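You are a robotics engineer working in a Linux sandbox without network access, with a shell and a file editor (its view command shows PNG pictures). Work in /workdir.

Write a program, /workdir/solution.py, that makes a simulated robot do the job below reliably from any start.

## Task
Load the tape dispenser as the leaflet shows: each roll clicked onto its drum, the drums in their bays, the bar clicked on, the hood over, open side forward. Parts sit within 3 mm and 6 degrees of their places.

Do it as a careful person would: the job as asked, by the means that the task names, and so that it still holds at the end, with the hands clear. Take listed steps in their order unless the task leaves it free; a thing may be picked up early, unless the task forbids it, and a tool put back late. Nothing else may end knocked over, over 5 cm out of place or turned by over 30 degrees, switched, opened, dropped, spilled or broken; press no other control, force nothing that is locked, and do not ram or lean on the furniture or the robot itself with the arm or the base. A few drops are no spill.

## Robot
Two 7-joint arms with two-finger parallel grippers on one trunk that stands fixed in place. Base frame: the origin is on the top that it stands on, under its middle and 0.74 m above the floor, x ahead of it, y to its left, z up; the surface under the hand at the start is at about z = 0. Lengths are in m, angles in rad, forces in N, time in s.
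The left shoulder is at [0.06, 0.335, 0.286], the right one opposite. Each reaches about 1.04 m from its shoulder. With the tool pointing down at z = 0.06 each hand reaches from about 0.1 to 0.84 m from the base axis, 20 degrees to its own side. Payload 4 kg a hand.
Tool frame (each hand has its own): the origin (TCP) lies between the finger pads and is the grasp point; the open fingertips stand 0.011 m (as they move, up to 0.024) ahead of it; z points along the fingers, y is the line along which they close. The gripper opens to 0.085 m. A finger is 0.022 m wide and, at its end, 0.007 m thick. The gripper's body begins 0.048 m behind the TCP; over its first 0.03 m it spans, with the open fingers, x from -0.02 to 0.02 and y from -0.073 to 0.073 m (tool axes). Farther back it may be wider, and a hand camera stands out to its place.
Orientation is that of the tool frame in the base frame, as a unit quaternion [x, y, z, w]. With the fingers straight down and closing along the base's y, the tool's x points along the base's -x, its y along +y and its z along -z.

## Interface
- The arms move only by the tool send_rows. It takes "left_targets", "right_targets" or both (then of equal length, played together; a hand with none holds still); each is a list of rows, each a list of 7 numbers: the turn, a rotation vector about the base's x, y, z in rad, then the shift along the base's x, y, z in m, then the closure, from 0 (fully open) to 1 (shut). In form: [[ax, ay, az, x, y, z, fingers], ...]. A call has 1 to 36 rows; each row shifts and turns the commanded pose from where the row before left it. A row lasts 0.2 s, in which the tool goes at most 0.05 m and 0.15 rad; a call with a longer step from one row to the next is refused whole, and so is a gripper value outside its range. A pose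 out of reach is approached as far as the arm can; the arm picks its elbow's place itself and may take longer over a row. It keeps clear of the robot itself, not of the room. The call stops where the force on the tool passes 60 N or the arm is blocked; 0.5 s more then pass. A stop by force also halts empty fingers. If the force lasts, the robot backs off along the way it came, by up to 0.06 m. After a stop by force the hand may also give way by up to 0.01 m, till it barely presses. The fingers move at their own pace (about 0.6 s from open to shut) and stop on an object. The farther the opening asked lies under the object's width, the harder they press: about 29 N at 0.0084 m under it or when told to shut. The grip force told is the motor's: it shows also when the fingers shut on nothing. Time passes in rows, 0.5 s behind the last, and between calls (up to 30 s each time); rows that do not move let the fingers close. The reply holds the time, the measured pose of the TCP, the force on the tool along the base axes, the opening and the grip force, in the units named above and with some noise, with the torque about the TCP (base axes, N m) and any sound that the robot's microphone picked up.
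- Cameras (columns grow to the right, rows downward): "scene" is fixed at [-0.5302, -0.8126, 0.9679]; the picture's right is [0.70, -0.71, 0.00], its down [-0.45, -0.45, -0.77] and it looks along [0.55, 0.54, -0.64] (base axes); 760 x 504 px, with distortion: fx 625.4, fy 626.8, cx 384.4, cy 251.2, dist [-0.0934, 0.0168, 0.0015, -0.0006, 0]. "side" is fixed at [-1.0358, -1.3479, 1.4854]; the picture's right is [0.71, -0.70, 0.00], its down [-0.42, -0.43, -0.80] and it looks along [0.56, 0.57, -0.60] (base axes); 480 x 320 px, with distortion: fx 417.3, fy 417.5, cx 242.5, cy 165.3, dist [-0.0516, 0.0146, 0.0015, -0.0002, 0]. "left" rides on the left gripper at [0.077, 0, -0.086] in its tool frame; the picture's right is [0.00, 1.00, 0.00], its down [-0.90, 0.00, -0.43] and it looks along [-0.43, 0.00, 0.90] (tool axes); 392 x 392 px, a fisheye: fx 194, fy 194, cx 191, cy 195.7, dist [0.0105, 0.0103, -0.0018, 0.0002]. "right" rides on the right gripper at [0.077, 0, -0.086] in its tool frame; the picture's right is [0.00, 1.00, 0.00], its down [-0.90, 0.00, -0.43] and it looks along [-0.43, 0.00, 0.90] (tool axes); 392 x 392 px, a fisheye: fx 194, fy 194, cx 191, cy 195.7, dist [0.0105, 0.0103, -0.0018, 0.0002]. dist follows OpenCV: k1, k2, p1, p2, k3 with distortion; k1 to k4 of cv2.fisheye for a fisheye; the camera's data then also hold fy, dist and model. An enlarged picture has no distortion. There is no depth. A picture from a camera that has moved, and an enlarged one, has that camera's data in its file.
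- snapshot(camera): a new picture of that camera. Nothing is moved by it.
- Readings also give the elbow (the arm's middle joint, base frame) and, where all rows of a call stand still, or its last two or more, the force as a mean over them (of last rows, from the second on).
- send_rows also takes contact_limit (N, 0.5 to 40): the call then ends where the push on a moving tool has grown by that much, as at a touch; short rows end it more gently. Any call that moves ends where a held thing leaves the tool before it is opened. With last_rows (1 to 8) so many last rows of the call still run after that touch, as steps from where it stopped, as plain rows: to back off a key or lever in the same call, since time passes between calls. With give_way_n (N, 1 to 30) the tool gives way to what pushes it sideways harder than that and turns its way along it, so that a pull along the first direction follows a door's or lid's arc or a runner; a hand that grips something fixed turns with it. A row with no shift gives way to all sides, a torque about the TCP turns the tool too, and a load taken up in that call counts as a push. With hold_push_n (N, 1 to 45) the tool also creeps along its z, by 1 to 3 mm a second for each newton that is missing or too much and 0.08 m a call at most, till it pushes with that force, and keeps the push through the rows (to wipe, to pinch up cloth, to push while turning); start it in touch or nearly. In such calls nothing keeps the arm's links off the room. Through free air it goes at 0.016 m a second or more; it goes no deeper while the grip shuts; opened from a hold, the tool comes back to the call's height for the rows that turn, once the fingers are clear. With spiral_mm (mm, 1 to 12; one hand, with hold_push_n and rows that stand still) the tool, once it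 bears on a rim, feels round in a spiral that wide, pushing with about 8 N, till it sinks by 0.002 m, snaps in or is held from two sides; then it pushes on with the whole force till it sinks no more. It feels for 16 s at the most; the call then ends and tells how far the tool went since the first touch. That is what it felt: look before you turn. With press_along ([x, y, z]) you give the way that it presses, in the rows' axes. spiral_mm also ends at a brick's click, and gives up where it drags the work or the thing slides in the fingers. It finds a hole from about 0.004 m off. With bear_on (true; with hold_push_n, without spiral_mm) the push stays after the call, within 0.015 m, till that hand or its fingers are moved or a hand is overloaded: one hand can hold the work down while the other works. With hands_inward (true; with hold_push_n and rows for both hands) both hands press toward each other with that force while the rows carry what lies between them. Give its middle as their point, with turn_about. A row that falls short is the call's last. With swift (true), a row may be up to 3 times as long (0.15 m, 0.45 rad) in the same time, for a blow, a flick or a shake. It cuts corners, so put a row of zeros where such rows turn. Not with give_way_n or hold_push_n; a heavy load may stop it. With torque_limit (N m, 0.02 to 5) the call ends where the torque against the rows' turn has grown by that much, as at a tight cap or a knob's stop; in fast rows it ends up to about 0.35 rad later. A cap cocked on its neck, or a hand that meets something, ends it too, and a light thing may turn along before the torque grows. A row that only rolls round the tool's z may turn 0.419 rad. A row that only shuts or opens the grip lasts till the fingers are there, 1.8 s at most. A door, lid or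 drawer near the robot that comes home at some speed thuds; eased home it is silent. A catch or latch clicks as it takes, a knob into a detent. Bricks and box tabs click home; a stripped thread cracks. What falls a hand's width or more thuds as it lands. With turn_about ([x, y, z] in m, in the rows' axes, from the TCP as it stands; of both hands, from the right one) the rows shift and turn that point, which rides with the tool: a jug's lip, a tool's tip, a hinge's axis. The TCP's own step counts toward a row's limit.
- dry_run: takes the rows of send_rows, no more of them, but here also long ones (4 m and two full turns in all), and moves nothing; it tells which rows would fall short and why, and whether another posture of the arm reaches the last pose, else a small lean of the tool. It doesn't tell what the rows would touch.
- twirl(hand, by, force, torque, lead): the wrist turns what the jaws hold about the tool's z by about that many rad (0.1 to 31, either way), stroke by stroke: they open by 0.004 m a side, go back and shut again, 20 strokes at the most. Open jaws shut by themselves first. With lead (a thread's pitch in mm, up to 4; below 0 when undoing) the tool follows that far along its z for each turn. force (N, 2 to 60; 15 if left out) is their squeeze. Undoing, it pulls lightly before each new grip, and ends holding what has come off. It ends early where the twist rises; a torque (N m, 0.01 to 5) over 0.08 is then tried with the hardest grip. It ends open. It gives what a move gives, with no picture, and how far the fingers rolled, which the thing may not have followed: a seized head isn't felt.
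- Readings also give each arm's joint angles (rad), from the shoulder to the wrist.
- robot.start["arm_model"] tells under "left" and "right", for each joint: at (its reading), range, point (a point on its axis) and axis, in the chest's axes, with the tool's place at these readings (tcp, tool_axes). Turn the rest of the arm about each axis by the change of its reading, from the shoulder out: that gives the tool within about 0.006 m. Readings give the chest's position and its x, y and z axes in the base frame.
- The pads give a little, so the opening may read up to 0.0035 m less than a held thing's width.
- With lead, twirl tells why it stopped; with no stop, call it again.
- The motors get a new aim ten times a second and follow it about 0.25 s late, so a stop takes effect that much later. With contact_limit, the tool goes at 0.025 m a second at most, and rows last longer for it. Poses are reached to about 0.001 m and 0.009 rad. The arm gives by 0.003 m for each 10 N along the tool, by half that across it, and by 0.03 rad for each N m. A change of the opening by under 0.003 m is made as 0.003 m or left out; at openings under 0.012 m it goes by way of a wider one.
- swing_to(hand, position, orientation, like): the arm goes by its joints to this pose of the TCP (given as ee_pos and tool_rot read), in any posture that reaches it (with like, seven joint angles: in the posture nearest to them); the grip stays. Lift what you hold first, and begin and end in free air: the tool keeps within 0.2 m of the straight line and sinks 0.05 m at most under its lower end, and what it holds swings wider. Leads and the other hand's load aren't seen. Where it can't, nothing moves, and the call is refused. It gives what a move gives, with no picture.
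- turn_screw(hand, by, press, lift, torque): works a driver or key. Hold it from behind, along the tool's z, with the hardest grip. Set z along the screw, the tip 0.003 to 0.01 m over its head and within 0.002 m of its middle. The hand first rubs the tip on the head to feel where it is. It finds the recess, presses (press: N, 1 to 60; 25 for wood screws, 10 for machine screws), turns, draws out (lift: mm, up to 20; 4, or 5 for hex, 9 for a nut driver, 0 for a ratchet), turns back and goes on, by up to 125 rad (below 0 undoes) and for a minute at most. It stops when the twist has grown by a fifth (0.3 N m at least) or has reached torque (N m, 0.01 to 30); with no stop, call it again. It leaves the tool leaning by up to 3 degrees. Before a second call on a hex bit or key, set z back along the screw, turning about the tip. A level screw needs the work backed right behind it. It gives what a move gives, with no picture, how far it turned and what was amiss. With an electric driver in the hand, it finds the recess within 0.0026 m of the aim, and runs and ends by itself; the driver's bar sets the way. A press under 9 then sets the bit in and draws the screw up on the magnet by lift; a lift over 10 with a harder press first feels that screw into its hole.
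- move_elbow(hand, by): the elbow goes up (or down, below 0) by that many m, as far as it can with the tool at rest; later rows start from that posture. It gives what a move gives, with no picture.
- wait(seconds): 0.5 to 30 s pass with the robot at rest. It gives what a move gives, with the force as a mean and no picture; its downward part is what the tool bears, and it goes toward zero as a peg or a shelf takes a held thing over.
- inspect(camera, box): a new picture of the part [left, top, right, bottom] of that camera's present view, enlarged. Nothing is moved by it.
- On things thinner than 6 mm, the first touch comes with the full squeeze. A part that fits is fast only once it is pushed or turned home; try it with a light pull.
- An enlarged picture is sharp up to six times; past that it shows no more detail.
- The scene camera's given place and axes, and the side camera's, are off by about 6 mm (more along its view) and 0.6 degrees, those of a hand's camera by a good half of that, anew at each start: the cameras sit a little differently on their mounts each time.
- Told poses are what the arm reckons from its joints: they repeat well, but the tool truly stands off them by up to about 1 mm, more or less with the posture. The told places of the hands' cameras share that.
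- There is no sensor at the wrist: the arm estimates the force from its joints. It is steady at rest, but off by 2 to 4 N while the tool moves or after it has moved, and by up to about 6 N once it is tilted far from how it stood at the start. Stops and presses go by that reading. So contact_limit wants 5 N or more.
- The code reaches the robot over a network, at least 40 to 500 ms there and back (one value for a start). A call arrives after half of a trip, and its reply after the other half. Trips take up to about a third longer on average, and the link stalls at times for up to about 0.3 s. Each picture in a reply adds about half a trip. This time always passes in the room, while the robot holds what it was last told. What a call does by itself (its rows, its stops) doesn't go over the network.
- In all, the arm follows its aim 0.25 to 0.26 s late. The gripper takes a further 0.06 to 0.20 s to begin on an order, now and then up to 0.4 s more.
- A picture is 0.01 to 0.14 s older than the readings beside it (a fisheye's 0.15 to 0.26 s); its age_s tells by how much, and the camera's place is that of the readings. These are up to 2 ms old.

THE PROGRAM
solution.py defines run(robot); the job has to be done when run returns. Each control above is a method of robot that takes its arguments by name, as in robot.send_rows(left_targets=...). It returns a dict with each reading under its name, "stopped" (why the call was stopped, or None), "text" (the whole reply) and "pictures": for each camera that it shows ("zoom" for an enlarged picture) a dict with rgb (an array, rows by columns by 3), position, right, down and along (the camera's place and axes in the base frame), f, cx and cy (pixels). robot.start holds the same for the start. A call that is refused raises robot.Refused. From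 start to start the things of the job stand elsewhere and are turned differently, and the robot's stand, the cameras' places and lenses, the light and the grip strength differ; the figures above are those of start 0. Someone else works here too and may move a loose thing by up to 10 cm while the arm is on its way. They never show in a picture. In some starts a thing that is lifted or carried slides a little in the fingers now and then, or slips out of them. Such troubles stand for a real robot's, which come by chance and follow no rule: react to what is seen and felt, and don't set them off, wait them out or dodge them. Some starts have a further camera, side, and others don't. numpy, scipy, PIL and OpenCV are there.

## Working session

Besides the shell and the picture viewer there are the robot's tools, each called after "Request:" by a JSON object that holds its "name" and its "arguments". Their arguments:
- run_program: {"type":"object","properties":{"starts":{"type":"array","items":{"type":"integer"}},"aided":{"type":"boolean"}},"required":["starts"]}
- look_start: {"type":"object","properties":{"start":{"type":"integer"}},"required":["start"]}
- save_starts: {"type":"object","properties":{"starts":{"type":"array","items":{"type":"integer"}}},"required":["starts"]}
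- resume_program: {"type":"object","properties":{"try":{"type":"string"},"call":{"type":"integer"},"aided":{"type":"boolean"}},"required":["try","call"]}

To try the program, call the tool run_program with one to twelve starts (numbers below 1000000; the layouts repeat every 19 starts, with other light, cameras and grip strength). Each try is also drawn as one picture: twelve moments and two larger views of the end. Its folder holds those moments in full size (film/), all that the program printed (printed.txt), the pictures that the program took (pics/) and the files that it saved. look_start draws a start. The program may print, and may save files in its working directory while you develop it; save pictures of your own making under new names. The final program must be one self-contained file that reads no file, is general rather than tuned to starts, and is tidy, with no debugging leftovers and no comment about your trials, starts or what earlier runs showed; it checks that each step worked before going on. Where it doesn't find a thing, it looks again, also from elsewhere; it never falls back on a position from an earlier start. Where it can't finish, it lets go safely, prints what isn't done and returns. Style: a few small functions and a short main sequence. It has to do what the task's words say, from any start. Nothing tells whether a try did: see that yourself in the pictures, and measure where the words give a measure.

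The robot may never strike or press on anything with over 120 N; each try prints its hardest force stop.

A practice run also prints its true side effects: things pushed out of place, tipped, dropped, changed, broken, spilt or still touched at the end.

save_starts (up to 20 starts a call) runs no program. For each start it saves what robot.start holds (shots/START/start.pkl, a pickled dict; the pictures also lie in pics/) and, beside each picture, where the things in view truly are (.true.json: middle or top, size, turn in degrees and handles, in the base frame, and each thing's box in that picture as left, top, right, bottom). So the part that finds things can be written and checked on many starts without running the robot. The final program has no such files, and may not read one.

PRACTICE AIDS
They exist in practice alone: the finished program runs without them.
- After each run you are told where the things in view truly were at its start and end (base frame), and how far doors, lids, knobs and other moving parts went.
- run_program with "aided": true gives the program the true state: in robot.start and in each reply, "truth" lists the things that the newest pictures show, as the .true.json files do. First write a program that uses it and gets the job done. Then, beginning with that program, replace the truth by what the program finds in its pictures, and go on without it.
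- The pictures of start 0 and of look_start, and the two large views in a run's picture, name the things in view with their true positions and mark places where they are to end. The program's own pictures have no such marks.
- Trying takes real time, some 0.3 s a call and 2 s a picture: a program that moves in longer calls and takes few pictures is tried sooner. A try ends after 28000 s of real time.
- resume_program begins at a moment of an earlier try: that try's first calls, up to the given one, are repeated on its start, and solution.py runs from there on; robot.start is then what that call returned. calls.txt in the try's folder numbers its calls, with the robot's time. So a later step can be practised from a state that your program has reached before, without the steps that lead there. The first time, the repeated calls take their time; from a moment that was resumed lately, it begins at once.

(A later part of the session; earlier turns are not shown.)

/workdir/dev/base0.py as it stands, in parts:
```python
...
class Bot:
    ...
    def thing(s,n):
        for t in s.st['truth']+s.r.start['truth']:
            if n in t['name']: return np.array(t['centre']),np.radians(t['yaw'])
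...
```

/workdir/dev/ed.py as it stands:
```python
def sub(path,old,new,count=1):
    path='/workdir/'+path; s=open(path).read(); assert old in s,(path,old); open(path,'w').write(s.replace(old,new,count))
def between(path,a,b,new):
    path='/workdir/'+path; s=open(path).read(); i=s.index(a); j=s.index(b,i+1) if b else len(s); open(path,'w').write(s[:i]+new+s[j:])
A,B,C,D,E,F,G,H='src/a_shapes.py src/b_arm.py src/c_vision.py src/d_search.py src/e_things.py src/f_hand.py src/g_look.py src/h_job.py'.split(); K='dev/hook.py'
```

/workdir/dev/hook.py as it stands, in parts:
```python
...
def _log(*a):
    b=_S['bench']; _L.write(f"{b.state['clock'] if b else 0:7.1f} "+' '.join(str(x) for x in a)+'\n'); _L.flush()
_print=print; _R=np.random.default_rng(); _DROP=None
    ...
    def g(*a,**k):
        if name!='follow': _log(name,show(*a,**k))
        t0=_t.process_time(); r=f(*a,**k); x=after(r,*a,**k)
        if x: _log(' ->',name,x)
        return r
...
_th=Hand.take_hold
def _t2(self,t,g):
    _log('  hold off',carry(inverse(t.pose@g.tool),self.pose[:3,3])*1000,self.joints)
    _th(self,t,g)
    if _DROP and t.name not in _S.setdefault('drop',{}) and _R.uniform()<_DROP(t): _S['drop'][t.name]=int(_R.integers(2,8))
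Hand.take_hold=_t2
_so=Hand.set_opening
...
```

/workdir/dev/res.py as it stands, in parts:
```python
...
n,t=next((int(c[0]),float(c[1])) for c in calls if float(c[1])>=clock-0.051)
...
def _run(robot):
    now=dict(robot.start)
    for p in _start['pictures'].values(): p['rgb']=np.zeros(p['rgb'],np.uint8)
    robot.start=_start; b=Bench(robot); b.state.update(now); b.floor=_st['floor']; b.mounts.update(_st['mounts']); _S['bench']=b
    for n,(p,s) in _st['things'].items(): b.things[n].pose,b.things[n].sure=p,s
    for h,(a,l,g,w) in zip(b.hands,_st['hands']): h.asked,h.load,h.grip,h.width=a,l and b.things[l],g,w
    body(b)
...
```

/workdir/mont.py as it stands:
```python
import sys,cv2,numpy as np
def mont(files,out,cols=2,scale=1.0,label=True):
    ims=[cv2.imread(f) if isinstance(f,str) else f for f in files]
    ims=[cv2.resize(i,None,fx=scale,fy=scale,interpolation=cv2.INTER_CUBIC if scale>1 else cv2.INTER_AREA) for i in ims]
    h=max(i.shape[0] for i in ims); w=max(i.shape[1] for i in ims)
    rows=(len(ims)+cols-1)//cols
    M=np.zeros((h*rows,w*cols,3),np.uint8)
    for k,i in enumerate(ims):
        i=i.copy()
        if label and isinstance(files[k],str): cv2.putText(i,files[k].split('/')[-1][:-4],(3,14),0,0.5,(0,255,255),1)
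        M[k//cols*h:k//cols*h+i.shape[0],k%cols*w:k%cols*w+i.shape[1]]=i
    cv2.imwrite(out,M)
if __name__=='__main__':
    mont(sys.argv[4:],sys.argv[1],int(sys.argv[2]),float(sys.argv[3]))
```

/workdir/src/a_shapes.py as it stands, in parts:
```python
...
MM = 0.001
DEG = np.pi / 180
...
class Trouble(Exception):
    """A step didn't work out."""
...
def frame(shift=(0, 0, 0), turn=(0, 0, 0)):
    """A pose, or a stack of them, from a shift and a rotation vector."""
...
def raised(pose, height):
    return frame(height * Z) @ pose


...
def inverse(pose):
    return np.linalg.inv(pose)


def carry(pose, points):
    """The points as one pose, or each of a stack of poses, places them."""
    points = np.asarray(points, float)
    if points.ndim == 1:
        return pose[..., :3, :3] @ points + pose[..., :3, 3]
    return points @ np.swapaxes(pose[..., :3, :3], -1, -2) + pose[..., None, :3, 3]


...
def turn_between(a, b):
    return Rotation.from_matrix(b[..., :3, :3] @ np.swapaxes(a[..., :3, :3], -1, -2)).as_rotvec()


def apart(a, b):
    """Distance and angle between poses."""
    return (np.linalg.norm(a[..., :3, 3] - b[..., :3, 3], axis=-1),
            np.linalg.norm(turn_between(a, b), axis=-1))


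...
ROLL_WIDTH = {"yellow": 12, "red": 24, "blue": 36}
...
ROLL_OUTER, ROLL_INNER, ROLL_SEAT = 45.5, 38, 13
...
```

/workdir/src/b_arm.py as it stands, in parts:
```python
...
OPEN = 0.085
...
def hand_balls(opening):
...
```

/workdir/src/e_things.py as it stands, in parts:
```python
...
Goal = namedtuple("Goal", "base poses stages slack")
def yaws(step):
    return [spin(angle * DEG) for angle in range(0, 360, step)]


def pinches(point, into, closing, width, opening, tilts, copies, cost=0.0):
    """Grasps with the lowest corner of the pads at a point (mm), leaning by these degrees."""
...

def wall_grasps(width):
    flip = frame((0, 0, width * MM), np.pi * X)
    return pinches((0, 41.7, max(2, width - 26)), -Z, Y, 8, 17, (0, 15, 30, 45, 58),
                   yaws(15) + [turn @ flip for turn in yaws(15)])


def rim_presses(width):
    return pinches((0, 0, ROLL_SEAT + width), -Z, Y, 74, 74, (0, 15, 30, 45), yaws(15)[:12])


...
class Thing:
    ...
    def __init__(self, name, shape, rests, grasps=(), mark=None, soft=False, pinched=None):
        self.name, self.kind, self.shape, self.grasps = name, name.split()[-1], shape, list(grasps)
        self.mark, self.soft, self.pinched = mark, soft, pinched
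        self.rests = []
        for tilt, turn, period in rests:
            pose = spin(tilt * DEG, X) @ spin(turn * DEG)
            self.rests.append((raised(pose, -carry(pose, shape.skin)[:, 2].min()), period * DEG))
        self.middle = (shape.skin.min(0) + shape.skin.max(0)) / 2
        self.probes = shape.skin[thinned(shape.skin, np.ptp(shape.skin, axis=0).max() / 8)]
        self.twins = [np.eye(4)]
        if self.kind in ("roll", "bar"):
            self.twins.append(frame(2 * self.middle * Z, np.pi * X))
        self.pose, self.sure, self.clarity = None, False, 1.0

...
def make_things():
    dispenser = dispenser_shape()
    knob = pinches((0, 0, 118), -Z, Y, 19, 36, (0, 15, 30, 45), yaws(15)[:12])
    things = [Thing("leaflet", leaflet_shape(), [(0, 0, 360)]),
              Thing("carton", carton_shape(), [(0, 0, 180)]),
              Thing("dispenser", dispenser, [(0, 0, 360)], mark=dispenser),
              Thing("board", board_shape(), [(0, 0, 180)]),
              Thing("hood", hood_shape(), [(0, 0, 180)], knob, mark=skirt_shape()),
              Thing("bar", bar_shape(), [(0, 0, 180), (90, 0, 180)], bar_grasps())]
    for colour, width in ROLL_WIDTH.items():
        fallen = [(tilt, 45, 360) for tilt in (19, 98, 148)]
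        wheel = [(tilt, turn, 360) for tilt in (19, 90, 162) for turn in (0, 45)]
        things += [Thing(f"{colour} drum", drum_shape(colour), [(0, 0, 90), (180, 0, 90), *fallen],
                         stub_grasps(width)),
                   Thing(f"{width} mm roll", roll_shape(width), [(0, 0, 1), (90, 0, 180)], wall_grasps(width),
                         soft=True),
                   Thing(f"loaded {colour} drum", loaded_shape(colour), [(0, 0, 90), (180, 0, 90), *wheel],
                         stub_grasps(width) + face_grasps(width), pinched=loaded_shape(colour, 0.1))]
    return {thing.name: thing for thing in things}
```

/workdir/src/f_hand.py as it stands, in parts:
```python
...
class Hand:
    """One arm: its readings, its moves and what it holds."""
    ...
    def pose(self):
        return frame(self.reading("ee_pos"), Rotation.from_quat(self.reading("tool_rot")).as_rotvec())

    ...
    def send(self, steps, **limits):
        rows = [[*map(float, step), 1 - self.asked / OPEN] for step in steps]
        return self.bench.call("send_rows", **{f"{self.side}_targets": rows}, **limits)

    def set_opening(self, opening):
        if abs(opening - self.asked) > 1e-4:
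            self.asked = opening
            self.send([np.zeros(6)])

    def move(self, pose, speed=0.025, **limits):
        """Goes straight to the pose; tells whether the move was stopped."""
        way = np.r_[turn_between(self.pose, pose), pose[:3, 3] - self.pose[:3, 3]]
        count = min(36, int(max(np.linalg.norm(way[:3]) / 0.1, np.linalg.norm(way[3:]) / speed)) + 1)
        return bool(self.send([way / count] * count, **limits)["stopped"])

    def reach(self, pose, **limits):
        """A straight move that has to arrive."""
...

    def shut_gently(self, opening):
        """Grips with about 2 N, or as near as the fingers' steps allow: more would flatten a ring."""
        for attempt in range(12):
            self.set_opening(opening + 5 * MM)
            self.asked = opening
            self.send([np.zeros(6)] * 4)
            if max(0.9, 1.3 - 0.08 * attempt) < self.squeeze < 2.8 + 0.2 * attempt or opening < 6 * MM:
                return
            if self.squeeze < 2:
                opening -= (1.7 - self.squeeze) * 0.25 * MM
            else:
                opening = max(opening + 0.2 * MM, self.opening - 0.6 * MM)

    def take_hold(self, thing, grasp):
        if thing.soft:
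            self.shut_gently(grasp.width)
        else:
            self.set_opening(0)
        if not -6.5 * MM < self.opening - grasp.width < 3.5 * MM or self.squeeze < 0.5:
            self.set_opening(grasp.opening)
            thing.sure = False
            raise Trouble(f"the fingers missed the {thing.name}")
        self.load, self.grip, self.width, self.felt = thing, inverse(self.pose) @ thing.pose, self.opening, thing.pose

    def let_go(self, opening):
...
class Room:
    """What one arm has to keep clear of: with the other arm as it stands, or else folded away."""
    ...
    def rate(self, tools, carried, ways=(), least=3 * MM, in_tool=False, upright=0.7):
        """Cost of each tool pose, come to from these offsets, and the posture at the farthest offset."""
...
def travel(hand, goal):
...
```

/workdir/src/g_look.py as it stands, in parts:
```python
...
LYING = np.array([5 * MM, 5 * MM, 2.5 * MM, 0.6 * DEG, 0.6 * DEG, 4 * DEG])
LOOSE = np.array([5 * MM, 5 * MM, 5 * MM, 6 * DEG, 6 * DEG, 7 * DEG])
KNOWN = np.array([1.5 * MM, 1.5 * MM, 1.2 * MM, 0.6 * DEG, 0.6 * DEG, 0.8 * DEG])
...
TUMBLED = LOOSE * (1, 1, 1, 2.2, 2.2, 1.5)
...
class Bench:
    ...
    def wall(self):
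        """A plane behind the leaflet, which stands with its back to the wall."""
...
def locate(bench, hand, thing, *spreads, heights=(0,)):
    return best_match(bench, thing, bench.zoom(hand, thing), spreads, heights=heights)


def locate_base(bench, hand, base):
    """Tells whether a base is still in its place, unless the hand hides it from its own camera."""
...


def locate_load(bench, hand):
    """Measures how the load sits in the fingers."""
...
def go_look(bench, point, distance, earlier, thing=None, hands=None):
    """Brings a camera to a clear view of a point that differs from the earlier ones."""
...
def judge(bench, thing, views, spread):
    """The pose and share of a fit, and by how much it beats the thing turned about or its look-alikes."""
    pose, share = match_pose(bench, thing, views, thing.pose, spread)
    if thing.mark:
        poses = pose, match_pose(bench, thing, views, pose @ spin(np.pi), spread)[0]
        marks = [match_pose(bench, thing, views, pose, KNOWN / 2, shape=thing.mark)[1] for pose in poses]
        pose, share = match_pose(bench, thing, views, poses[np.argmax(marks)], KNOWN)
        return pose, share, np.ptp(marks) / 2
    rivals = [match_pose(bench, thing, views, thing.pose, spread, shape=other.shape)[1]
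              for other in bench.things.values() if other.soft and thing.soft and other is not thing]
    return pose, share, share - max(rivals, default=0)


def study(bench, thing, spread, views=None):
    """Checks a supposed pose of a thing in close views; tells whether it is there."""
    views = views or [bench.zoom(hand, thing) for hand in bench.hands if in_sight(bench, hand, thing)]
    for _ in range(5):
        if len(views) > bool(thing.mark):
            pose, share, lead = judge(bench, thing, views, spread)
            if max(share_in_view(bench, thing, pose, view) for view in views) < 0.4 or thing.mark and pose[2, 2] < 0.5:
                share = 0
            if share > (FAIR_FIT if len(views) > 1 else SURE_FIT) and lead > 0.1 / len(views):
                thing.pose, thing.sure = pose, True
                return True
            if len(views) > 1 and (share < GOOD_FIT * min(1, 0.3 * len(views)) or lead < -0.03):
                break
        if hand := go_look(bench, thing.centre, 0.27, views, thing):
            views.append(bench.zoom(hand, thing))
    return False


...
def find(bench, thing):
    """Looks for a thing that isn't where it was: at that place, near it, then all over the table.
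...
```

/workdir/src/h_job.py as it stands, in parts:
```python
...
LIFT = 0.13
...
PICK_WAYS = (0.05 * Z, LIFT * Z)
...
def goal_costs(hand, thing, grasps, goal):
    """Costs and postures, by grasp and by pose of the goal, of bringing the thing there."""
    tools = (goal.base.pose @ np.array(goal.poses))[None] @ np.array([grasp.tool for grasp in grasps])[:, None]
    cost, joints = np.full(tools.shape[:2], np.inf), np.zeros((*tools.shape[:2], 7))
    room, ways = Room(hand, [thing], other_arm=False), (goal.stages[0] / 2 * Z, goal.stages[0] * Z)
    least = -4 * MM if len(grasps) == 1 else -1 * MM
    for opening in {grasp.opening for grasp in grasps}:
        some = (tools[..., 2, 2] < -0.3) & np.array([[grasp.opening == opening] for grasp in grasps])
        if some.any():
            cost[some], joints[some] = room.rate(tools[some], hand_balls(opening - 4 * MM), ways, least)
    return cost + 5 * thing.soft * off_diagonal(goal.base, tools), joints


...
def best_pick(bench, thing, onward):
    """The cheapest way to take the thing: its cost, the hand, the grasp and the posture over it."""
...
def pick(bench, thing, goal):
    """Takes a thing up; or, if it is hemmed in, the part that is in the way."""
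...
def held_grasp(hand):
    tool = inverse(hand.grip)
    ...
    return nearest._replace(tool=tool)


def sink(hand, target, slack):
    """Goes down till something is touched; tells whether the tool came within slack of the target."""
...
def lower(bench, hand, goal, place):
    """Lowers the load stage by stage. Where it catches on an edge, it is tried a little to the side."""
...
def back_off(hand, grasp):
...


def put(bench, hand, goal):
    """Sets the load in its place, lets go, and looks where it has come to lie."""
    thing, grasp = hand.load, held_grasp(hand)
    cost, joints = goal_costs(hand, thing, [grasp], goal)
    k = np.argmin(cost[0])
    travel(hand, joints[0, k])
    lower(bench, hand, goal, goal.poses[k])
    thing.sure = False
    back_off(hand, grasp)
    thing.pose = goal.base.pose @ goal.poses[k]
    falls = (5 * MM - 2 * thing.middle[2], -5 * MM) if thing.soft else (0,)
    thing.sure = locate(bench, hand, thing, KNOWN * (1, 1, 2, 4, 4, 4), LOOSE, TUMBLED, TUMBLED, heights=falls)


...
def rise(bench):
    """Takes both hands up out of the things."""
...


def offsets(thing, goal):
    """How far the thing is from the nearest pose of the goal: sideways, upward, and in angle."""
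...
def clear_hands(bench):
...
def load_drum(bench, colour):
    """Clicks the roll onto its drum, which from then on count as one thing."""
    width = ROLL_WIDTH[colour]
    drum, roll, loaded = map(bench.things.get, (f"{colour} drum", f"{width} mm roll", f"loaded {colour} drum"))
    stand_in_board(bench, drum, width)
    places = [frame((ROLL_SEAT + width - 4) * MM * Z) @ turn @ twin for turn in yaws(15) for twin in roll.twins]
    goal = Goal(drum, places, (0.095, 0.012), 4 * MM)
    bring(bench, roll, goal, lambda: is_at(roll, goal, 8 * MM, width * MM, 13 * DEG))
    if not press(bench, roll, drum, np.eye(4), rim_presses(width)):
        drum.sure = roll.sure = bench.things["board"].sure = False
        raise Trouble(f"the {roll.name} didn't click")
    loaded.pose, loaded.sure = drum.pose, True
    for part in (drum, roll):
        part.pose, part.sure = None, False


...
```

```bash
cd /workdir; sed -n 1,42p src/b_arm.py; cat > dev/body.py <<'EOF'
def body(b):
    roll=b.things['24 mm roll']
    grasps=pinches((0,0,24-DEEP),-Z,Y,58,40,(0,),yaws(15)[:12])
    roll.grasps=grasps
    cost,hand,grasp,joints=best_pick(b,roll,dict.fromkeys(b.hands,0))
    hand.set_opening(0.040); travel(hand,joints)
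    for d in (LIFT,0.04):
        hand.reach(raised(roll.pose@grasp.tool,d),speed=0.015); locate(b,hand,roll,KNOWN*2,LOOSE)
    hand.reach(roll.pose@grasp.tool,speed=0.004,contact_limit=7)
    for o in np.arange(46,68,1.5):
        hand.set_opening(0.040); hand.asked=o*MM; r=hand.send([np.zeros(6)]*4)
        _print(f'{o} {hand.opening*1000:.1f} {hand.squeeze}',r['stopped'],end=' | ')
        if abs(hand.squeeze)>1.0 or o-hand.opening*1000>2: break
    locate(b,hand,roll,KNOWN*2,LOOSE)
    for k in range(3):
        hand.move(raised(hand.pose,0.03),speed=0.005); _print(f'up {hand.opening*1000:.1f} {hand.squeeze}')
        roll.pose=raised(roll.pose,0.03); _print(locate(b,hand,roll,KNOWN*2,LOOSE))
    hand.load,hand.grip,hand.width=roll,inverse(hand.pose)@roll.pose,hand.opening
    locate_load(b,hand)
    hand.load=None
    hand.move(raised(hand.pose,-0.088),speed=0.005); hand.set_opening(0.04); hand.move(raised(hand.pose,0.08))
DEEP=10
EOF
python3 dev/res.py 029_start39 352.1 dev/body.py
```

```text
# ---------------------------------------------------------------- the robot's body

SIDES = ("left", "right")
OPEN = 0.085
PAD_HALF = 0.011


def tip_reach(opening):
    """How far the fingertips stand ahead of the TCP."""
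    return 0.011 + np.sqrt(0.0567 ** 2 - (opening / 2 - 0.0055) ** 2) - 0.043


def box_balls(x0, x1, y0, y1, z0, z1, radius):
    """Balls (x, y, z, radius) that fill a box given in mm."""
    spans = [np.linspace(a + radius, b - radius, int(np.ceil((b - a - 2 * radius) / (1.5 * radius))) + 1)
             if b - a > 2 * radius else [(a + b) / 2] for a, b in ((x0, x1), (y0, y1), (z0, z1))]
    return np.array(list(itertools.product(*spans, [radius]))) * MM


def rod_balls(a, b, radius, count):
    """Balls along the line from a to b, or along each of many such lines."""
    centres = a[..., None, :] + np.linspace(0, 1, count)[:, None] * (b - a)[..., None, :]
    return np.concatenate([centres, np.full((*centres.shape[:-1], 1), radius)], -1)


@lru_cache(maxsize=None)
def hand_balls(opening):
    gap, tip = opening / 2 / MM, tip_reach(opening) / MM
    finger = np.vstack([box_balls(-12, 12, gap - 0.5, gap + 8, tip - 16, tip + 0.5, 4.3),
                        box_balls(-12.5, 12.5, gap - 0.5, gap + 13.5, tip - 42, tip - 7, 7),
                        box_balls(-16, 16, gap, gap + 31, tip - 64, tip - 33, 13),
                        box_balls(-22, 22, 0, 64 + gap / 4, -98, -42, 22)])
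    return np.vstack([finger, finger * (1, -1, 1, 1), box_balls(-40, 40, -40, 40, -190, -80, 40),
                      box_balls(-57, -25, -28, 28, -122, -78, 16), box_balls(30, 98, -26, 26, -116, -80, 18),
                      box_balls(30, 78, -48, 48, -168, -132, 18)])


def placed_balls(pose, balls):
    centres = carry(pose, balls[:, :3])
    return np.concatenate([centres, np.broadcast_to(balls[:, 3:], (*centres.shape[:-1], 1))], -1)


029_start39 call 187 at 352.1
```

Request:
{"name": "resume_program", "arguments": {"try": "029_start39", "call": 187, "aided": true}}

```text
start 39: the program ran to its end; ended at 422 s after 49 calls; force stops 0; side effects: none; picture: runs/034_start39/film.png
truly, at the start (base frame, m): bench tape dispenser middle [0.3, -0.263, 0.042], turned 84.0 degrees; yellow drum middle [0.362, 0.307, 0.023], turned -91.0 degrees; red drum middle [0.43, -0.048, 0.025], turned 6.0 degrees; blue drum middle [0.326, -0.067, 0.031], turned -104.0 degrees; clear dust hood middle [0.294, -0.617, 0.068], turned 15.0 degrees; narrow tape roll middle [0.19, 0.234, 0.006], turned -79.0 degrees; medium tape roll middle [0.156, 0.079, 0.012], turned 23.0 degrees; wide tape roll middle [0.029, -0.207, 0.018], turned 100.0 degrees; tape rest bar middle [0.204, -0.45, 0.006], turned 36.0 degrees; leaflet middle [0.602, -0.129, 0.133], turned -93.0 degrees; loading board middle [0.36, 0.205, 0.007], turned -91.0 degrees
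truly, at the end (base frame, m): bench tape dispenser middle [0.3, -0.263, 0.042], turned 84.0 degrees; yellow drum middle [0.278, -0.321, 0.07], turned -6.0 degrees; red drum middle [0.358, 0.104, 0.029], turned 44.0 degrees; blue drum middle [0.326, -0.067, 0.031], turned -104.0 degrees; clear dust hood middle [0.294, -0.617, 0.068], turned 15.0 degrees; narrow tape roll middle [0.278, -0.321, 0.07], turned 174.0 degrees; medium tape roll middle [0.157, 0.081, 0.012], turned 21.0 degrees; wide tape roll middle [0.029, -0.207, 0.018], turned 100.0 degrees; tape rest bar middle [0.204, -0.45, 0.006], turned 36.0 degrees; loading board middle [0.36, 0.205, 0.007], turned -91.0 degrees
46.0 46.1 0.1 None | 47.5 48.0 0.0 None | 49.0 48.4 0.0 None | 50.5 50.0 0.1 None | 52.0 51.9 0.1 None | 53.5 53.2 0.1 None | 55.0 55.2 0.0 None | 56.5 56.4 0.0 None | 58.0 58.4 0.2 None | 59.5 59.6 0.1 None | 61.0 61.6 0.1 None | 62.5 62.9 0.0 None | 64.0 65.2 0.1 None | 65.5 66.4 0.0 None | 67.0 68.0 0.0 None | up 68.0 0.1
True
up 68.0 0.1
True
up 68.0 0.0
True
troubles 0
```

```bash
cd /workdir; r=runs/034_start39; grep 'fit#' $r/log.txt | cut -c1-130; python3 mont.py /tmp/m.png 3 0.7 $r/f003.jpg $r/f004.jpg $(ls $r/f0*.jpg | tail -1)
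```

```text
  363.4   fit#1 24 mm roll r1 share 0.96 d [1.21 2.85 0.03] 0.6deg err [ 0.27  0.44 -0.86] tilt 0.6/0 yaw -0.1/23.0 0.1s
  365.4   fit#2 24 mm roll r1 share 0.94 d [-0.31  1.08  1.47] 0.3deg err [-0.04  1.51  0.61] tilt 0.8/0 yaw -0.1/23.0 0.1s
  408.8   fit#3 24 mm roll r1 share 0.77 d [0.4  0.77 2.18] 4.5deg err [ 0.36  1.28 -0.21] tilt 3.8/4 yaw 0.0/21.0 0.1s
  410.7   fit#4 24 mm roll r1 share 0.80 d [-0.2   0.22  0.49] 0.4deg err [0.16 0.5  0.28] tilt 4.2/4 yaw 0.0/21.0 0.1s
  412.8   fit#5 24 mm roll r1 share 0.80 d [ 0.36  0.29 -0.13] 0.1deg err [-0.48  0.79  0.15] tilt 4.3/4 yaw -0.0/21.0 0.1s
  414.9   fit#6 24 mm roll r1 share 0.79 d [-0.04 -0.06  0.05] 0.1deg err [0.47 1.73 0.21] tilt 4.3/4 yaw -0.0/21.0 0.1s
  414.9   fit#7 24 mm roll r1 share 0.77 d [-0.28 -0.26 -0.54] 0.3deg err [ 0.19  1.47 -0.33] tilt 4.1/4 yaw -0.2/21.0 0.1s
```

View /tmp/m.png

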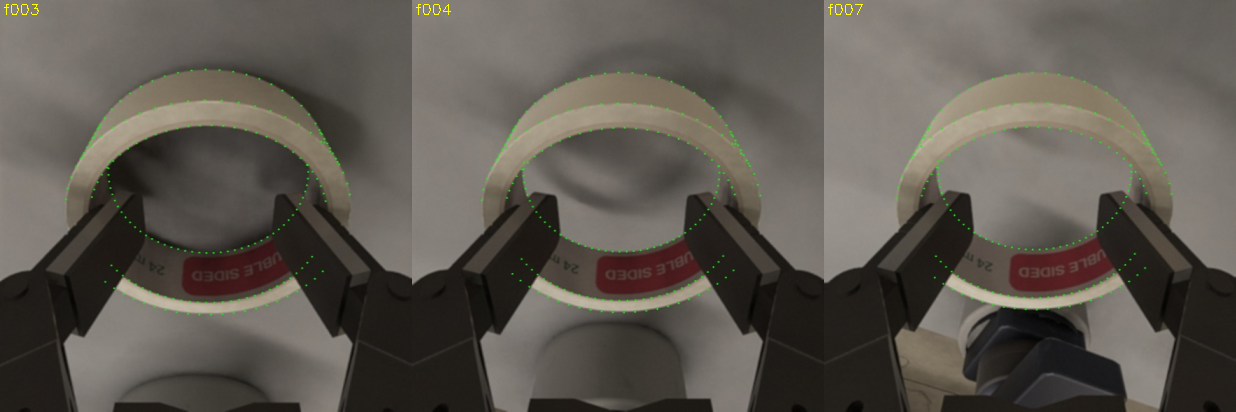

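```bash
cd /workdir; cat > /tmp/e1.py <<'EOF'
exec(open('/workdir/dev/ed.py').read())
between(F,'    def shut_gently(','    def take_hold(','''    def shut_gently(self, opening):
        """Finds the lightest grip that holds: more than about 2 N would flatten a ring."""
        for attempt in range(12):
            self.set_opening(opening + 5 * MM)
            self.asked = opening
            self.send([np.zeros(6)] * 4)
            if 0.55 < self.squeeze < 2 + 0.2 * attempt or opening < 6 * MM:
                return
            if self.squeeze < 2:
                opening -= FINGER_STEP
            else:
                opening = max(opening + FINGER_STEP, self.opening - 0.4 * MM)

''')
sub(B,'PAD_HALF = 0.011\n','FINGER_STEP = OPEN / 255\nPAD_HALF = 0.011\n')
sub(H,'width - 4) * MM * Z)','width - 8) * MM * Z)')
sub(H,'(0.095, 0.012), 4 * MM)','(0.1, 0.016), 4 * MM)')
sub(H,'falls = (5 * MM - 2 * thing.middle[2], -5 * MM)','falls = (9 * MM - 2 * thing.middle[2], -2 * MM)')
sub(E,'-Z, Y, 8, 17, (0, 15, 30, 45, 58)','-Z, Y, 8.3, 17, (0, 15, 30, 45, 58)')
sub(K,"    _th(self,t,g)\n","    _th(self,t,g)\n    if t.soft: _log(f'  grip {self.asked*1000:.2f} {self.opening*1000:.1f}/{self.squeeze}')\n")
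EOF
python3 /tmp/e1.py; cat > dev/body.py <<'EOF'
match_pose=_mp
def body(b):
    colour=COL; width=ROLL_WIDTH[colour]
    drum,roll=b.things[colour+' drum'],b.things[f'{width} mm roll']
    for i in range(N):
        depth=DEPTHS[i%len(DEPTHS)]; _S['np']=4
        places=[frame((ROLL_SEAT+width-depth)*MM*Z)@turn@twin for turn in yaws(15) for twin in roll.twins]
        goal=Goal(drum,places,(0.1,(8+depth)*MM),4*MM)
        pick(b,roll,goal); hand=next(h for h in b.hands if h.load); g0=hand.grip; s0=hand.squeeze
        if not locate_base(b,hand,drum):
            _log('EXP drum came along',s0); hand.move(raised(hand.pose,-LIFT+.002),speed=.004,contact_limit=7); back_off(hand,held_grasp(hand)); find(b,drum); find(b,roll); continue
        j=hand.joints; go_look(b,np.array([.3,.45 if hand.side=='left' else -.45,0]),.36,[],None,[hand])
        put(b,hand,goal)
        if not roll.sure: find(b,roll)
        off=offsets(roll,goal); _log('EXP',depth,hand.side,f'sq {s0} moved {apart(g0,hand.grip)[1]/DEG:.1f}deg z {off[1]*1000+width-depth:.1f} tilt {off[2]/DEG:.1f}')
COL,N,DEPTHS='blue',30,(8,8,14)
EOF
python3 dev/res.py 029_start39 530.2 dev/body.py
```

```text
029_start39 call 308 at 530.2
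```

Request:
{"name": "resume_program", "arguments": {"try": "029_start39", "call": 308}}

```text
start 39: the program ran to its end; ended at 582 s after 35 calls; force stops 0; side effects: none; picture: runs/035_start39/film.png
truly, at the start (base frame, m): bench tape dispenser middle [0.3, -0.263, 0.042], turned 84.0 degrees; yellow drum middle [0.362, 0.307, 0.023], turned -91.0 degrees; red drum middle [0.43, -0.048, 0.025], turned 6.0 degrees; blue drum middle [0.326, -0.067, 0.031], turned -104.0 degrees; clear dust hood middle [0.294, -0.617, 0.068], turned 15.0 degrees; narrow tape roll middle [0.19, 0.234, 0.006], turned -79.0 degrees; medium tape roll middle [0.156, 0.079, 0.012], turned 23.0 degrees; wide tape roll middle [0.029, -0.207, 0.018], turned 100.0 degrees; tape rest bar middle [0.204, -0.45, 0.006], turned 36.0 degrees; leaflet middle [0.602, -0.129, 0.133], turned -93.0 degrees; loading board middle [0.36, 0.205, 0.007], turned -91.0 degrees
truly, at the end (base frame, m): bench tape dispenser middle [0.3, -0.263, 0.042], turned 84.0 degrees; yellow drum middle [0.278, -0.321, 0.07], turned -6.0 degrees; red drum middle [0.283, -0.274, 0.07], turned 174.0 degrees; blue drum middle [0.358, 0.103, 0.035], turned -92.0 degrees; clear dust hood middle [0.294, -0.617, 0.068], turned 15.0 degrees; narrow tape roll middle [0.278, -0.321, 0.07], turned 174.0 degrees; medium tape roll middle [0.283, -0.274, 0.07], turned 174.0 degrees; wide tape roll middle [0.359, 0.103, 0.036], turned 173.0 degrees; tape rest bar middle [0.204, -0.45, 0.006], turned 36.0 degrees; loading board middle [0.36, 0.205, 0.007], turned -91.0 degrees; leaflet middle [0.602, -0.129, 0.133], turned -93.0 degrees
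EXC Trouble('no way to carry the 36 mm roll to its place')
troubles 4
```

```bash
cd /workdir; grep -v 'travel\|study\|judge\|examine\|cands\|^ *File\|^    [a-z~^]' runs/035_start39/log.txt | cut -c1-130 | head -30
```

```text
  530.2 pick 36 mm roll
  545.6   hold off [-0.1  -0.26 -0.29] [ 1.64  0.78 -0.04  1.66  0.05  0.69  1.16]
  551.4   grip 7.97 8.8/1.1
  560.6 put 36 mm roll left
  564.2 locate_load 8.8 0.7
  566.8 sink off [ 0.68 -0.45 82.93] [ 0.3  -0.08  0.01]
  574.2  -> sink True off [-0.12 -0.45 -2.07] [-0.1  -0.32  0.09] F [0.1, -0.2, -1.3]
  574.2 locate_load 8.8 1.3
  576.8 sink off [-0.04 -0.21 13.48] [ 0.05  0.49 -0.33]
  578.5  -> sink True off [-0.24 -0.31 -0.52] [-0.03 -0.24  0.08] F [-1.2, -0.6, 2.4]
  579.5   width left 8.8/1.3 -> 12.7/0.0
  582.4   offsets 36 mm roll 0.9 -27.3 0.2
  582.4 EXP 8 left sq 0.9 moved 0.8deg z 0.7 tilt 0.2
  582.4 pick 36 mm roll
  582.4 Traceback (most recent call last):
         ~~~~^^^^^^^
                            ~^^^^^^^^
<run_path>.Trouble: no way to carry the 36 mm roll to its place

  582.4 END cpu 16.106285321
```

```bash
cd /workdir; sed -i "s/COL,N,DEPTHS='blue'/COL,N,DEPTHS='red'/" dev/body.py; python3 dev/res.py 029_start39 352.1 dev/body.py
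```

```text
029_start39 call 187 at 352.1
```

Request:
{"name": "resume_program", "arguments": {"try": "029_start39", "call": 187}}

```text
start 39: the program ran to its end; ended at 680 s after 163 calls; force stops 0; side effects: none; picture: runs/036_start39/film.png
truly, at the start (base frame, m): bench tape dispenser middle [0.3, -0.263, 0.042], turned 84.0 degrees; yellow drum middle [0.362, 0.307, 0.023], turned -91.0 degrees; red drum middle [0.43, -0.048, 0.025], turned 6.0 degrees; blue drum middle [0.326, -0.067, 0.031], turned -104.0 degrees; clear dust hood middle [0.294, -0.617, 0.068], turned 15.0 degrees; narrow tape roll middle [0.19, 0.234, 0.006], turned -79.0 degrees; medium tape roll middle [0.156, 0.079, 0.012], turned 23.0 degrees; wide tape roll middle [0.029, -0.207, 0.018], turned 100.0 degrees; tape rest bar middle [0.204, -0.45, 0.006], turned 36.0 degrees; leaflet middle [0.602, -0.129, 0.133], turned -93.0 degrees; loading board middle [0.36, 0.205, 0.007], turned -91.0 degrees
truly, at the end (base frame, m): bench tape dispenser middle [0.3, -0.263, 0.042], turned 84.0 degrees; yellow drum middle [0.278, -0.321, 0.07], turned -6.0 degrees; red drum middle [0.356, 0.104, 0.029], turned 43.0 degrees; blue drum middle [0.326, -0.067, 0.031], turned -104.0 degrees; clear dust hood middle [0.294, -0.617, 0.068], turned 15.0 degrees; narrow tape roll middle [0.278, -0.321, 0.07], turned 174.0 degrees; medium tape roll middle [0.356, 0.104, 0.03], turned -37.0 degrees; wide tape roll middle [0.029, -0.207, 0.018], turned 100.0 degrees; tape rest bar middle [0.204, -0.45, 0.006], turned 36.0 degrees; sealed tape carton middle [0.61, 0.43, 0.055], turned -84.0 degrees; leaflet middle [0.588, 1.12, 0.133], turned -90.0 degrees
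EXC Missing("the 24 mm roll can't be found")
troubles 4
```

```bash
cd /workdir; grep -v 'travel\|study\|judge\|cands\|^ *File\|^    [a-z~^]\|~~\|\^\^' runs/036_start39/log.txt | cut -c1-130 | head -50
```

```text
  352.1 pick 24 mm roll
  369.0   hold off [ 0.25  0.02 -0.34] [ 1.23  0.72 -0.04  1.87  0.06  0.56  0.54]
  371.8   grip 8.30 8.8/0.8
  379.8 put 24 mm roll right
  383.5 locate_load 8.8 1.4
  386.2 sink off [ 0.35  0.03 81.65] [ 0.    0.05 -0.12]
  393.6  -> sink True off [-0.15  0.33  0.35] [ 0.    0.05 -0.12] F [1.1, 0.4, -0.7]
  393.6 locate_load 8.8 1.3
  396.2 sink off [-0.52  0.51 15.77] [-0.08  0.38  0.31]
  398.2  -> sink True off [-0.22 -0.39 -0.63] [-0.17 -0.02 -0.1 ] F [-0.3, 2.0, 0.2]
  399.1   width right 8.8/1.9 -> 12.5/0.1
  402.1   offsets 24 mm roll 1.3 -16.5 0.3
  402.1 EXP 8 right sq 0.8 moved 1.2deg z -0.5 tilt 0.3
  402.1 pick 24 mm roll
  413.9   hold off [-0.28 -0.1   0.56] [1.18 0.79 0.04 1.63 0.3  0.83 0.97]
  420.2   width right 8.0/21.5 -> 13.2/0.4
  421.8   grip 8.30 9.2/1.7
  425.3 EXP drum came along 1.6
  433.7   width right 9.2/1.5 -> 12.7/0.1
  436.6 find red drum
  436.6 find 24 mm roll
  436.6 pick 24 mm roll
  450.9   hold off [ 0.02  0.25 -0.3 ] [ 1.05  0.83  0.    1.5   0.01  0.82 -0.3 ]
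  453.8   grip 8.30 8.4/1.9
  457.4 EXP drum came along 2.4
  466.0   width right 8.4/1.2 -> 13.2/0.1
  468.9 find red drum
  471.1 find 24 mm roll
  493.4 examine 24 mm roll [0.36 0.11 0.03]
  509.4 examine 24 mm roll [ 0.14 -0.15  0.12]
  534.5 examine 24 mm roll [0.42 0.32 0.12]
  599.8 examine 24 mm roll [0.36 0.1  0.03]
  634.8 examine 24 mm roll [0.49 0.93 0.06]
  664.1 examine 24 mm roll [ 0.13 -0.68  0.06]
  679.6 Traceback (most recent call last):
    _log('EXP drum came along',s0); hand.move(raised(hand.pose,-LIFT+.002),speed=.004,contact_limit=7); back_off(hand,held_grasp(h
<run_path>.Missing: the 24 mm roll can't be found

  679.6 END cpu 67.038095158
```

```bash
cd /workdir; awk '$1>=436 && $1<=500 || $1>=599 && $1<=625' runs/036_start39/log.txt | grep 'study\|-> judge\|find\|examine' | cut -c1-100 | head -40
```

```text
  436.6 find red drum
  436.6 study red drum [0.36 0.1  0.03]
  436.6  -> judge 0.56 0.56
  436.6  -> study True
  436.6 find 24 mm roll
  436.6 study 24 mm roll [0.36 0.1  0.03]
  436.6  -> judge 0.60 0.06
  436.6  -> study True
  468.9 find red drum
  468.9 study red drum [0.36 0.1  0.02]
  471.1  -> judge 0.74 0.74
  471.1  -> study True
  471.1 find 24 mm roll
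  471.1 study 24 mm roll [0.36 0.1  0.03]
  471.1  -> judge 0.48 -0.10
  471.1  -> study False
  493.4 examine 24 mm roll [0.36 0.11 0.03]
  599.8 examine 24 mm roll [0.36 0.1  0.03]
  622.0 study 24 mm roll [0.36 0.1  0.03]
  622.0  -> judge 0.77 -0.02
```

```bash
cd /workdir; cat > /tmp/e1.py <<'EOF'
exec(open('/workdir/dev/ed.py').read())
sub(G,'''    rivals = [match_pose(bench, thing, views, thing.pose, spread, shape=other.shape)[1]
              for other in bench.things.values() if other.soft and thing.soft and other is not thing]
''','''    rivals = [match_pose(bench, thing, views, thing.pose, spread, shape=other.shape)[1]
              for other in bench.things.values() if other.soft and thing.soft and other is not thing
              and not (other.identified and thing.identified)]
''')
sub(G,"thing.pose, thing.sure = pose, True\n                return True","thing.pose, thing.sure, thing.identified = pose, True, True\n                return True")
sub(E,"self.pose, self.sure, self.clarity = None, False, 1.0","self.pose, self.sure, self.identified, self.clarity = None, False, False, 1.0")
sub('dev/res.py',"b.things[n].pose,b.things[n].sure=p,s","b.things[n].pose,b.things[n].sure,b.things[n].identified=p,s,True")
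EOF
python3 /tmp/e1.py; cat > dev/body.py <<'EOF'
match_pose=_mp
_take=Hand.take_hold
def _t3(self,thing,grasp):
    if grasp.width<grasp.opening: return _take(self,thing,grasp)
    self.set_opening(grasp.width); self.load,self.grip,self.width,self.felt=thing,inverse(self.pose)@thing.pose,self.opening,thing.pose
Hand.take_hold=_t3
def body(b):
    colour=COL; width=ROLL_WIDTH[colour]
    drum,roll=b.things[colour+' drum'],b.things[f'{width} mm roll']; wall=roll.grasps; home=roll.pose
    flip=frame((0,0,width*MM),np.pi*X)
    for i in range(N):
      try:
        depth=DEPTHS[i%len(DEPTHS)]; _S['np']=4; roll.grasps=wall
        places=[frame((ROLL_SEAT+width-depth)*MM*Z)@turn@twin for turn in yaws(15) for twin in roll.twins]
        goal=Goal(drum,places,(0.1,(8+depth)*MM),4*MM)
        if not roll.sure: find(b,roll)
        if np.linalg.norm((roll.centre-drum.centre)[:2])>.03:
            pick(b,roll,goal); hand=next(h for h in b.hands if h.load); g0=hand.grip; s0=hand.squeeze
            go_look(b,np.array([.3,.45 if hand.side=='left' else -.45,0]),.36,[],None,[hand])
            put(b,hand,goal)
            if not roll.sure: find(b,roll)
            off=offsets(roll,goal); _log('EXP wall',depth,hand.side,f'sq {s0} moved {apart(g0,hand.grip)[1]/DEG:.1f}deg z {off[1]*1000+width-depth:.1f} tilt {off[2]/DEG:.1f}')
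        o,deep=INS[i%len(INS)]
        roll.grasps=pinches((0,0,width-deep),-Z,Y,o,44,(0,15,30),yaws(15)[:12]+[t@flip for t in yaws(15)[:12]])
        pick(b,roll,None); hand=next(h for h in b.hands if h.load); g0=hand.grip
        f1=locate(b,hand,roll,KNOWN*2,LOOSE); g1=inverse(hand.pose)@roll.pose
        go_look(b,np.array([.3,.45 if hand.side=='left' else -.45,0]),.36,[],None,[hand])
        tools=home@np.array([t@w for t in yaws(15) for w in roll.twins])@inverse(g1); tools=tools[tools[:,2,2]<-.5]
        cost,joints=Room(hand,[roll],False).rate(tools,hand_balls(.06),PICK_WAYS); k=cost.argmin(); travel(hand,joints[k])
        roll.pose=hand.pose@g1; f2=locate(b,hand,roll,KNOWN*2,LOOSE); g2=inverse(hand.pose)@roll.pose; m=roll.middle
        _log('EXP inside',o,deep,f1,f2,carry(g1,m)*1000-carry(g0,m)*1000,turn_between(g0,g1)[:2]/DEG,carry(g2,m)*1000-carry(g1,m)*1000,turn_between(g1,g2)[:2]/DEG)
        hand.load=None
        if f2:
            hand.reach(raised(tools[k],.03)); hand.move(raised(tools[k],.002),speed=.004,contact_limit=7)
        hand.set_opening(.044); hand.reach(raised(hand.pose,.09)); roll.pose=home; roll.sure=locate(b,hand,roll,LYING,TUMBLED)
        if not f2: find(b,drum)
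      except Trouble as t:
        _log('EXP trouble',t); rise(b); clear_hands(b); find(b,drum)
COL,N,DEPTHS,INS='red',24,(8,8,14),((61,10),(64,10),(68,10),(64,16))
EOF
python3 dev/res.py 029_start39 352.1 dev/body.py
```

```text
029_start39 call 187 at 352.1
```

Request:
{"name": "resume_program", "arguments": {"try": "029_start39", "call": 187}}

```text
start 39: the program ran to its end; ended at 2530 s after 1047 calls; force stops 0; side effects: none; picture: runs/037_start39/film.png
truly, at the start (base frame, m): bench tape dispenser middle [0.3, -0.263, 0.042], turned 84.0 degrees; yellow drum middle [0.362, 0.307, 0.023], turned -91.0 degrees; red drum middle [0.43, -0.048, 0.025], turned 6.0 degrees; blue drum middle [0.326, -0.067, 0.031], turned -104.0 degrees; clear dust hood middle [0.294, -0.617, 0.068], turned 15.0 degrees; narrow tape roll middle [0.19, 0.234, 0.006], turned -79.0 degrees; medium tape roll middle [0.156, 0.079, 0.012], turned 23.0 degrees; wide tape roll middle [0.029, -0.207, 0.018], turned 100.0 degrees; tape rest bar middle [0.204, -0.45, 0.006], turned 36.0 degrees; leaflet middle [0.602, -0.129, 0.133], turned -93.0 degrees; loading board middle [0.36, 0.205, 0.007], turned -91.0 degrees
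truly, at the end (base frame, m): bench tape dispenser middle [0.3, -0.263, 0.042], turned 84.0 degrees; yellow drum middle [0.278, -0.321, 0.07], turned -6.0 degrees; red drum middle [0.385, -0.046, 0.024], turned 74.0 degrees; blue drum middle [0.301, -0.062, 0.031], turned -113.0 degrees; clear dust hood middle [0.294, -0.617, 0.068], turned 15.0 degrees; narrow tape roll middle [0.278, -0.321, 0.07], turned 174.0 degrees; medium tape roll middle [0.048, -0.572, 0.012], turned 134.0 degrees; wide tape roll middle [0.029, -0.207, 0.018], turned 100.0 degrees; tape rest bar middle [0.204, -0.45, 0.006], turned 36.0 degrees; leaflet middle [0.602, -0.129, 0.133], turned -93.0 degrees; loading board middle [0.36, 0.208, 0.007], turned -91.0 degrees
troubles 4
```

```bash
cd /workdir; grep 'EXP' runs/037_start39/log.txt | sed 's/  */ /g; s/EXP //' | cut -c1-130
```

```text
 400.9 wall 8 right sq 1.5 moved 1.0deg z -0.3 tilt 0.3
 420.9 inside 61 10 True True [ 0.36 -1.03 -0.77] [ 0.04 -0.97] [ 0.03 -0.24 -0.02] [-0.13 -0.06]
 471.9 wall 8 right sq 1.0 moved 1.1deg z 0.0 tilt 0.4
 491.8 inside 64 10 True True [-0.26 -1.14 -2.8 ] [-0.11 0.69] [-0.69 -0.04 0.63] [-0.09 0.08]
 548.8 wall 14 right sq 3.1 moved 0.9deg z 10.6 tilt 20.4
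 577.9 inside 68 10 True True [ 0.32 -0.45 -4.2 ] [0.61 2.96] [0.19 0.32 0.21] [ 0.01 -0.29]
 630.0 wall 8 right sq 0.9 moved 1.1deg z 11.9 tilt 13.1
 650.8 inside 64 16 True True [ 0.26 -1.55 -3.13] [-0.05 -1.19] [-0.56 0.2 0.15] [ 0.09 -0.01]
 701.5 wall 8 right sq 0.4 moved 1.3deg z -0.2 tilt 0.3
 722.0 inside 61 10 False False [-0. 0. 0.] [0. 0.] [ 0. -0. -0.] [-0. 0.]
 873.2 inside 64 10 True True [-0.61 -0.68 -3.43] [-0.3 -1.02] [ 0.56 0.38 -0.33] [-0.13 0.3 ]
 921.2 wall 8 right sq 1.4 moved 0.7deg z -0.3 tilt 0.2
 946.8 inside 68 10 True True [-1.79 -0.83 -4.62] [0.33 2.37] [0.67 0.19 0.16] [-0.32 0.34]
 977.0 trouble the red drum isn't where it was
 1159.9 trouble the 24 mm roll catches on something
 1214.1 trouble no way to carry the 24 mm roll to its place
 1361.3 trouble no way to carry the 24 mm roll to its place
 1435.2 trouble no way to carry the 24 mm roll to its place
 1492.0 trouble no way to carry the 24 mm roll to its place
 1548.7 trouble no way to carry the 24 mm roll to its place
 1609.4 trouble no way to carry the 24 mm roll to its place
 1718.1 trouble no way to carry the 24 mm roll to its place
 1882.7 trouble no way to carry the 24 mm roll to its place
 1963.0 trouble the 24 mm roll isn't where it was
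 2075.7 trouble no way to carry the 24 mm roll to its place
 2153.2 trouble no way to carry the 24 mm roll to its place
 2243.9 trouble the 24 mm roll isn't where it was
 2323.2 trouble no way to carry the 24 mm roll to its place
 2415.5 trouble no way to carry the 24 mm roll to its place
 2516.5 trouble the 24 mm roll isn't where it was
```

```bash
cd /workdir; cat > /tmp/e1.py <<'EOF'
exec(open('/workdir/dev/ed.py').read())
between(E,'def wall_grasps(','def rim_presses(','''def roll_grasps(width):
    """From within, on the backs of the fingers, which keeps the roll round; or else by its wall."""
    flips = [np.eye(4), frame((0, 0, width * MM), np.pi * X)]
    turns = [turn @ flip for turn in yaws(15) for flip in flips]
    within = pinches((0, 0, width - 10), -Z, Y, 64, 46, (0, 15, 30), turns[:24])
    return ([grasp._replace(square=False) for grasp in within]
            + pinches((0, 41.7, max(2, width - 26)), -Z, Y, 8.3, 17, (0, 15, 30, 45, 58), turns, 3))


''')
sub(E,'''wall_grasps(width),
                         soft=True)''','''roll_grasps(width),
                         soft=True)''')
between(F,'    def take_hold(','        self.load, self.grip, self.width, self.felt = thing','''    def take_hold(self, thing, grasp):
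        within = grasp.width > grasp.opening
        if thing.soft and not within:
            self.shut_gently(grasp.width)
        else:
            self.set_opening(grasp.width * within)
        if not -6.5 * MM < self.opening - grasp.width < 3.5 * MM or self.squeeze < 0.5 and not within:
            self.set_opening(grasp.opening)
            thing.sure = False
            raise Trouble(f"the fingers missed the {thing.name}")
''')
sub(H,'''    lower(bench, hand, goal, goal.poses[k])
''','''    lower(bench, hand, goal, goal.poses[k])
    if grasp.width > grasp.opening:
        sink(hand, raised(hand.pose, 10 * MM - 2 * thing.middle[2]), 4 * MM)
''')
sub(H,'return cost + 5 * thing.soft * off_diagonal','return cost + 10 * thing.soft * off_diagonal')
EOF
python3 /tmp/e1.py; cat > dev/body.py <<'EOF'
match_pose=_mp
def body(b):
    colour=COL; width=ROLL_WIDTH[colour]
    drum,roll=b.things[colour+' drum'],b.things[f'{width} mm roll']; allg=roll.grasps
    places=[frame((ROLL_SEAT+width-8)*MM*Z)@turn@twin for turn in yaws(15) for twin in roll.twins]
    goal=Goal(drum,places,(0.1,0.016),4*MM); bad=0
    for i in range(N):
      try:
        tilt=TILTS[i%len(TILTS)]; _S['np']=4
        roll.grasps=[g for g in allg if g.width>.05 and abs(np.degrees(np.arccos(abs(g.tool[2,2])))-tilt)<2]
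        if not roll.sure: find(b,roll)
        pick(b,roll,goal); hand=next(h for h in b.hands if h.load); g0=hand.grip
        if i and not locate_base(b,hand,drum): _log('EXP drum came along'); break
        if i%2: go_look(b,np.array([.3,.45 if hand.side=='left' else -.45,0]),.36,[],None,[hand])
        put(b,hand,goal)
        if not roll.sure: find(b,roll)
        off=offsets(roll,goal); m=roll.middle
        _log('EXP',tilt,hand.side,(carry(hand.grip,m)-carry(g0,m))*1000,turn_between(g0,hand.grip)[:2]/DEG,f'z {off[1]*1000+width-8:.1f} tilt {off[2]/DEG:.1f}')
      except Trouble as t:
        _log('EXP trouble',tilt,t); rise(b); clear_hands(b); find(b,drum); bad+=1
        if bad>2: break
COL,N,TILTS='blue',21,(0,15,30)
EOF
python3 dev/res.py 029_start39 530.2 dev/body.py
```

```text
029_start39 call 308 at 530.2
```

Request:
{"name": "resume_program", "arguments": {"try": "029_start39", "call": 308}}

```text
start 39: the program ran to its end; ended at 866 s after 225 calls; force stops 0; side effects: none; picture: runs/038_start39/film.png
truly, at the start (base frame, m): bench tape dispenser middle [0.3, -0.263, 0.042], turned 84.0 degrees; yellow drum middle [0.362, 0.307, 0.023], turned -91.0 degrees; red drum middle [0.43, -0.048, 0.025], turned 6.0 degrees; blue drum middle [0.326, -0.067, 0.031], turned -104.0 degrees; clear dust hood middle [0.294, -0.617, 0.068], turned 15.0 degrees; narrow tape roll middle [0.19, 0.234, 0.006], turned -79.0 degrees; medium tape roll middle [0.156, 0.079, 0.012], turned 23.0 degrees; wide tape roll middle [0.029, -0.207, 0.018], turned 100.0 degrees; tape rest bar middle [0.204, -0.45, 0.006], turned 36.0 degrees; leaflet middle [0.602, -0.129, 0.133], turned -93.0 degrees; loading board middle [0.36, 0.205, 0.007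], turned -91.0 degrees
truly, at the end (base frame, m): bench tape dispenser middle [0.3, -0.263, 0.042], turned 84.0 degrees; yellow drum middle [0.278, -0.321, 0.07], turned -6.0 degrees; red drum middle [0.283, -0.274, 0.07], turned 174.0 degrees; blue drum middle [0.359, 0.108, 0.035], turned -85.0 degrees; clear dust hood middle [0.294, -0.617, 0.068], turned 15.0 degrees; narrow tape roll middle [0.278, -0.321, 0.07], turned 174.0 degrees; medium tape roll middle [0.283, -0.274, 0.07], turned 174.0 degrees; wide tape roll middle [0.359, 0.108, 0.036], turned -133.0 degrees; tape rest bar middle [0.204, -0.45, 0.006], turned 36.0 degrees; loading board middle [0.361, 0.21, 0.007], turned -91.0 degrees; leaflet middle [0.602, -0.129, 0.133], turned -93.0 degrees
troubles 4
```

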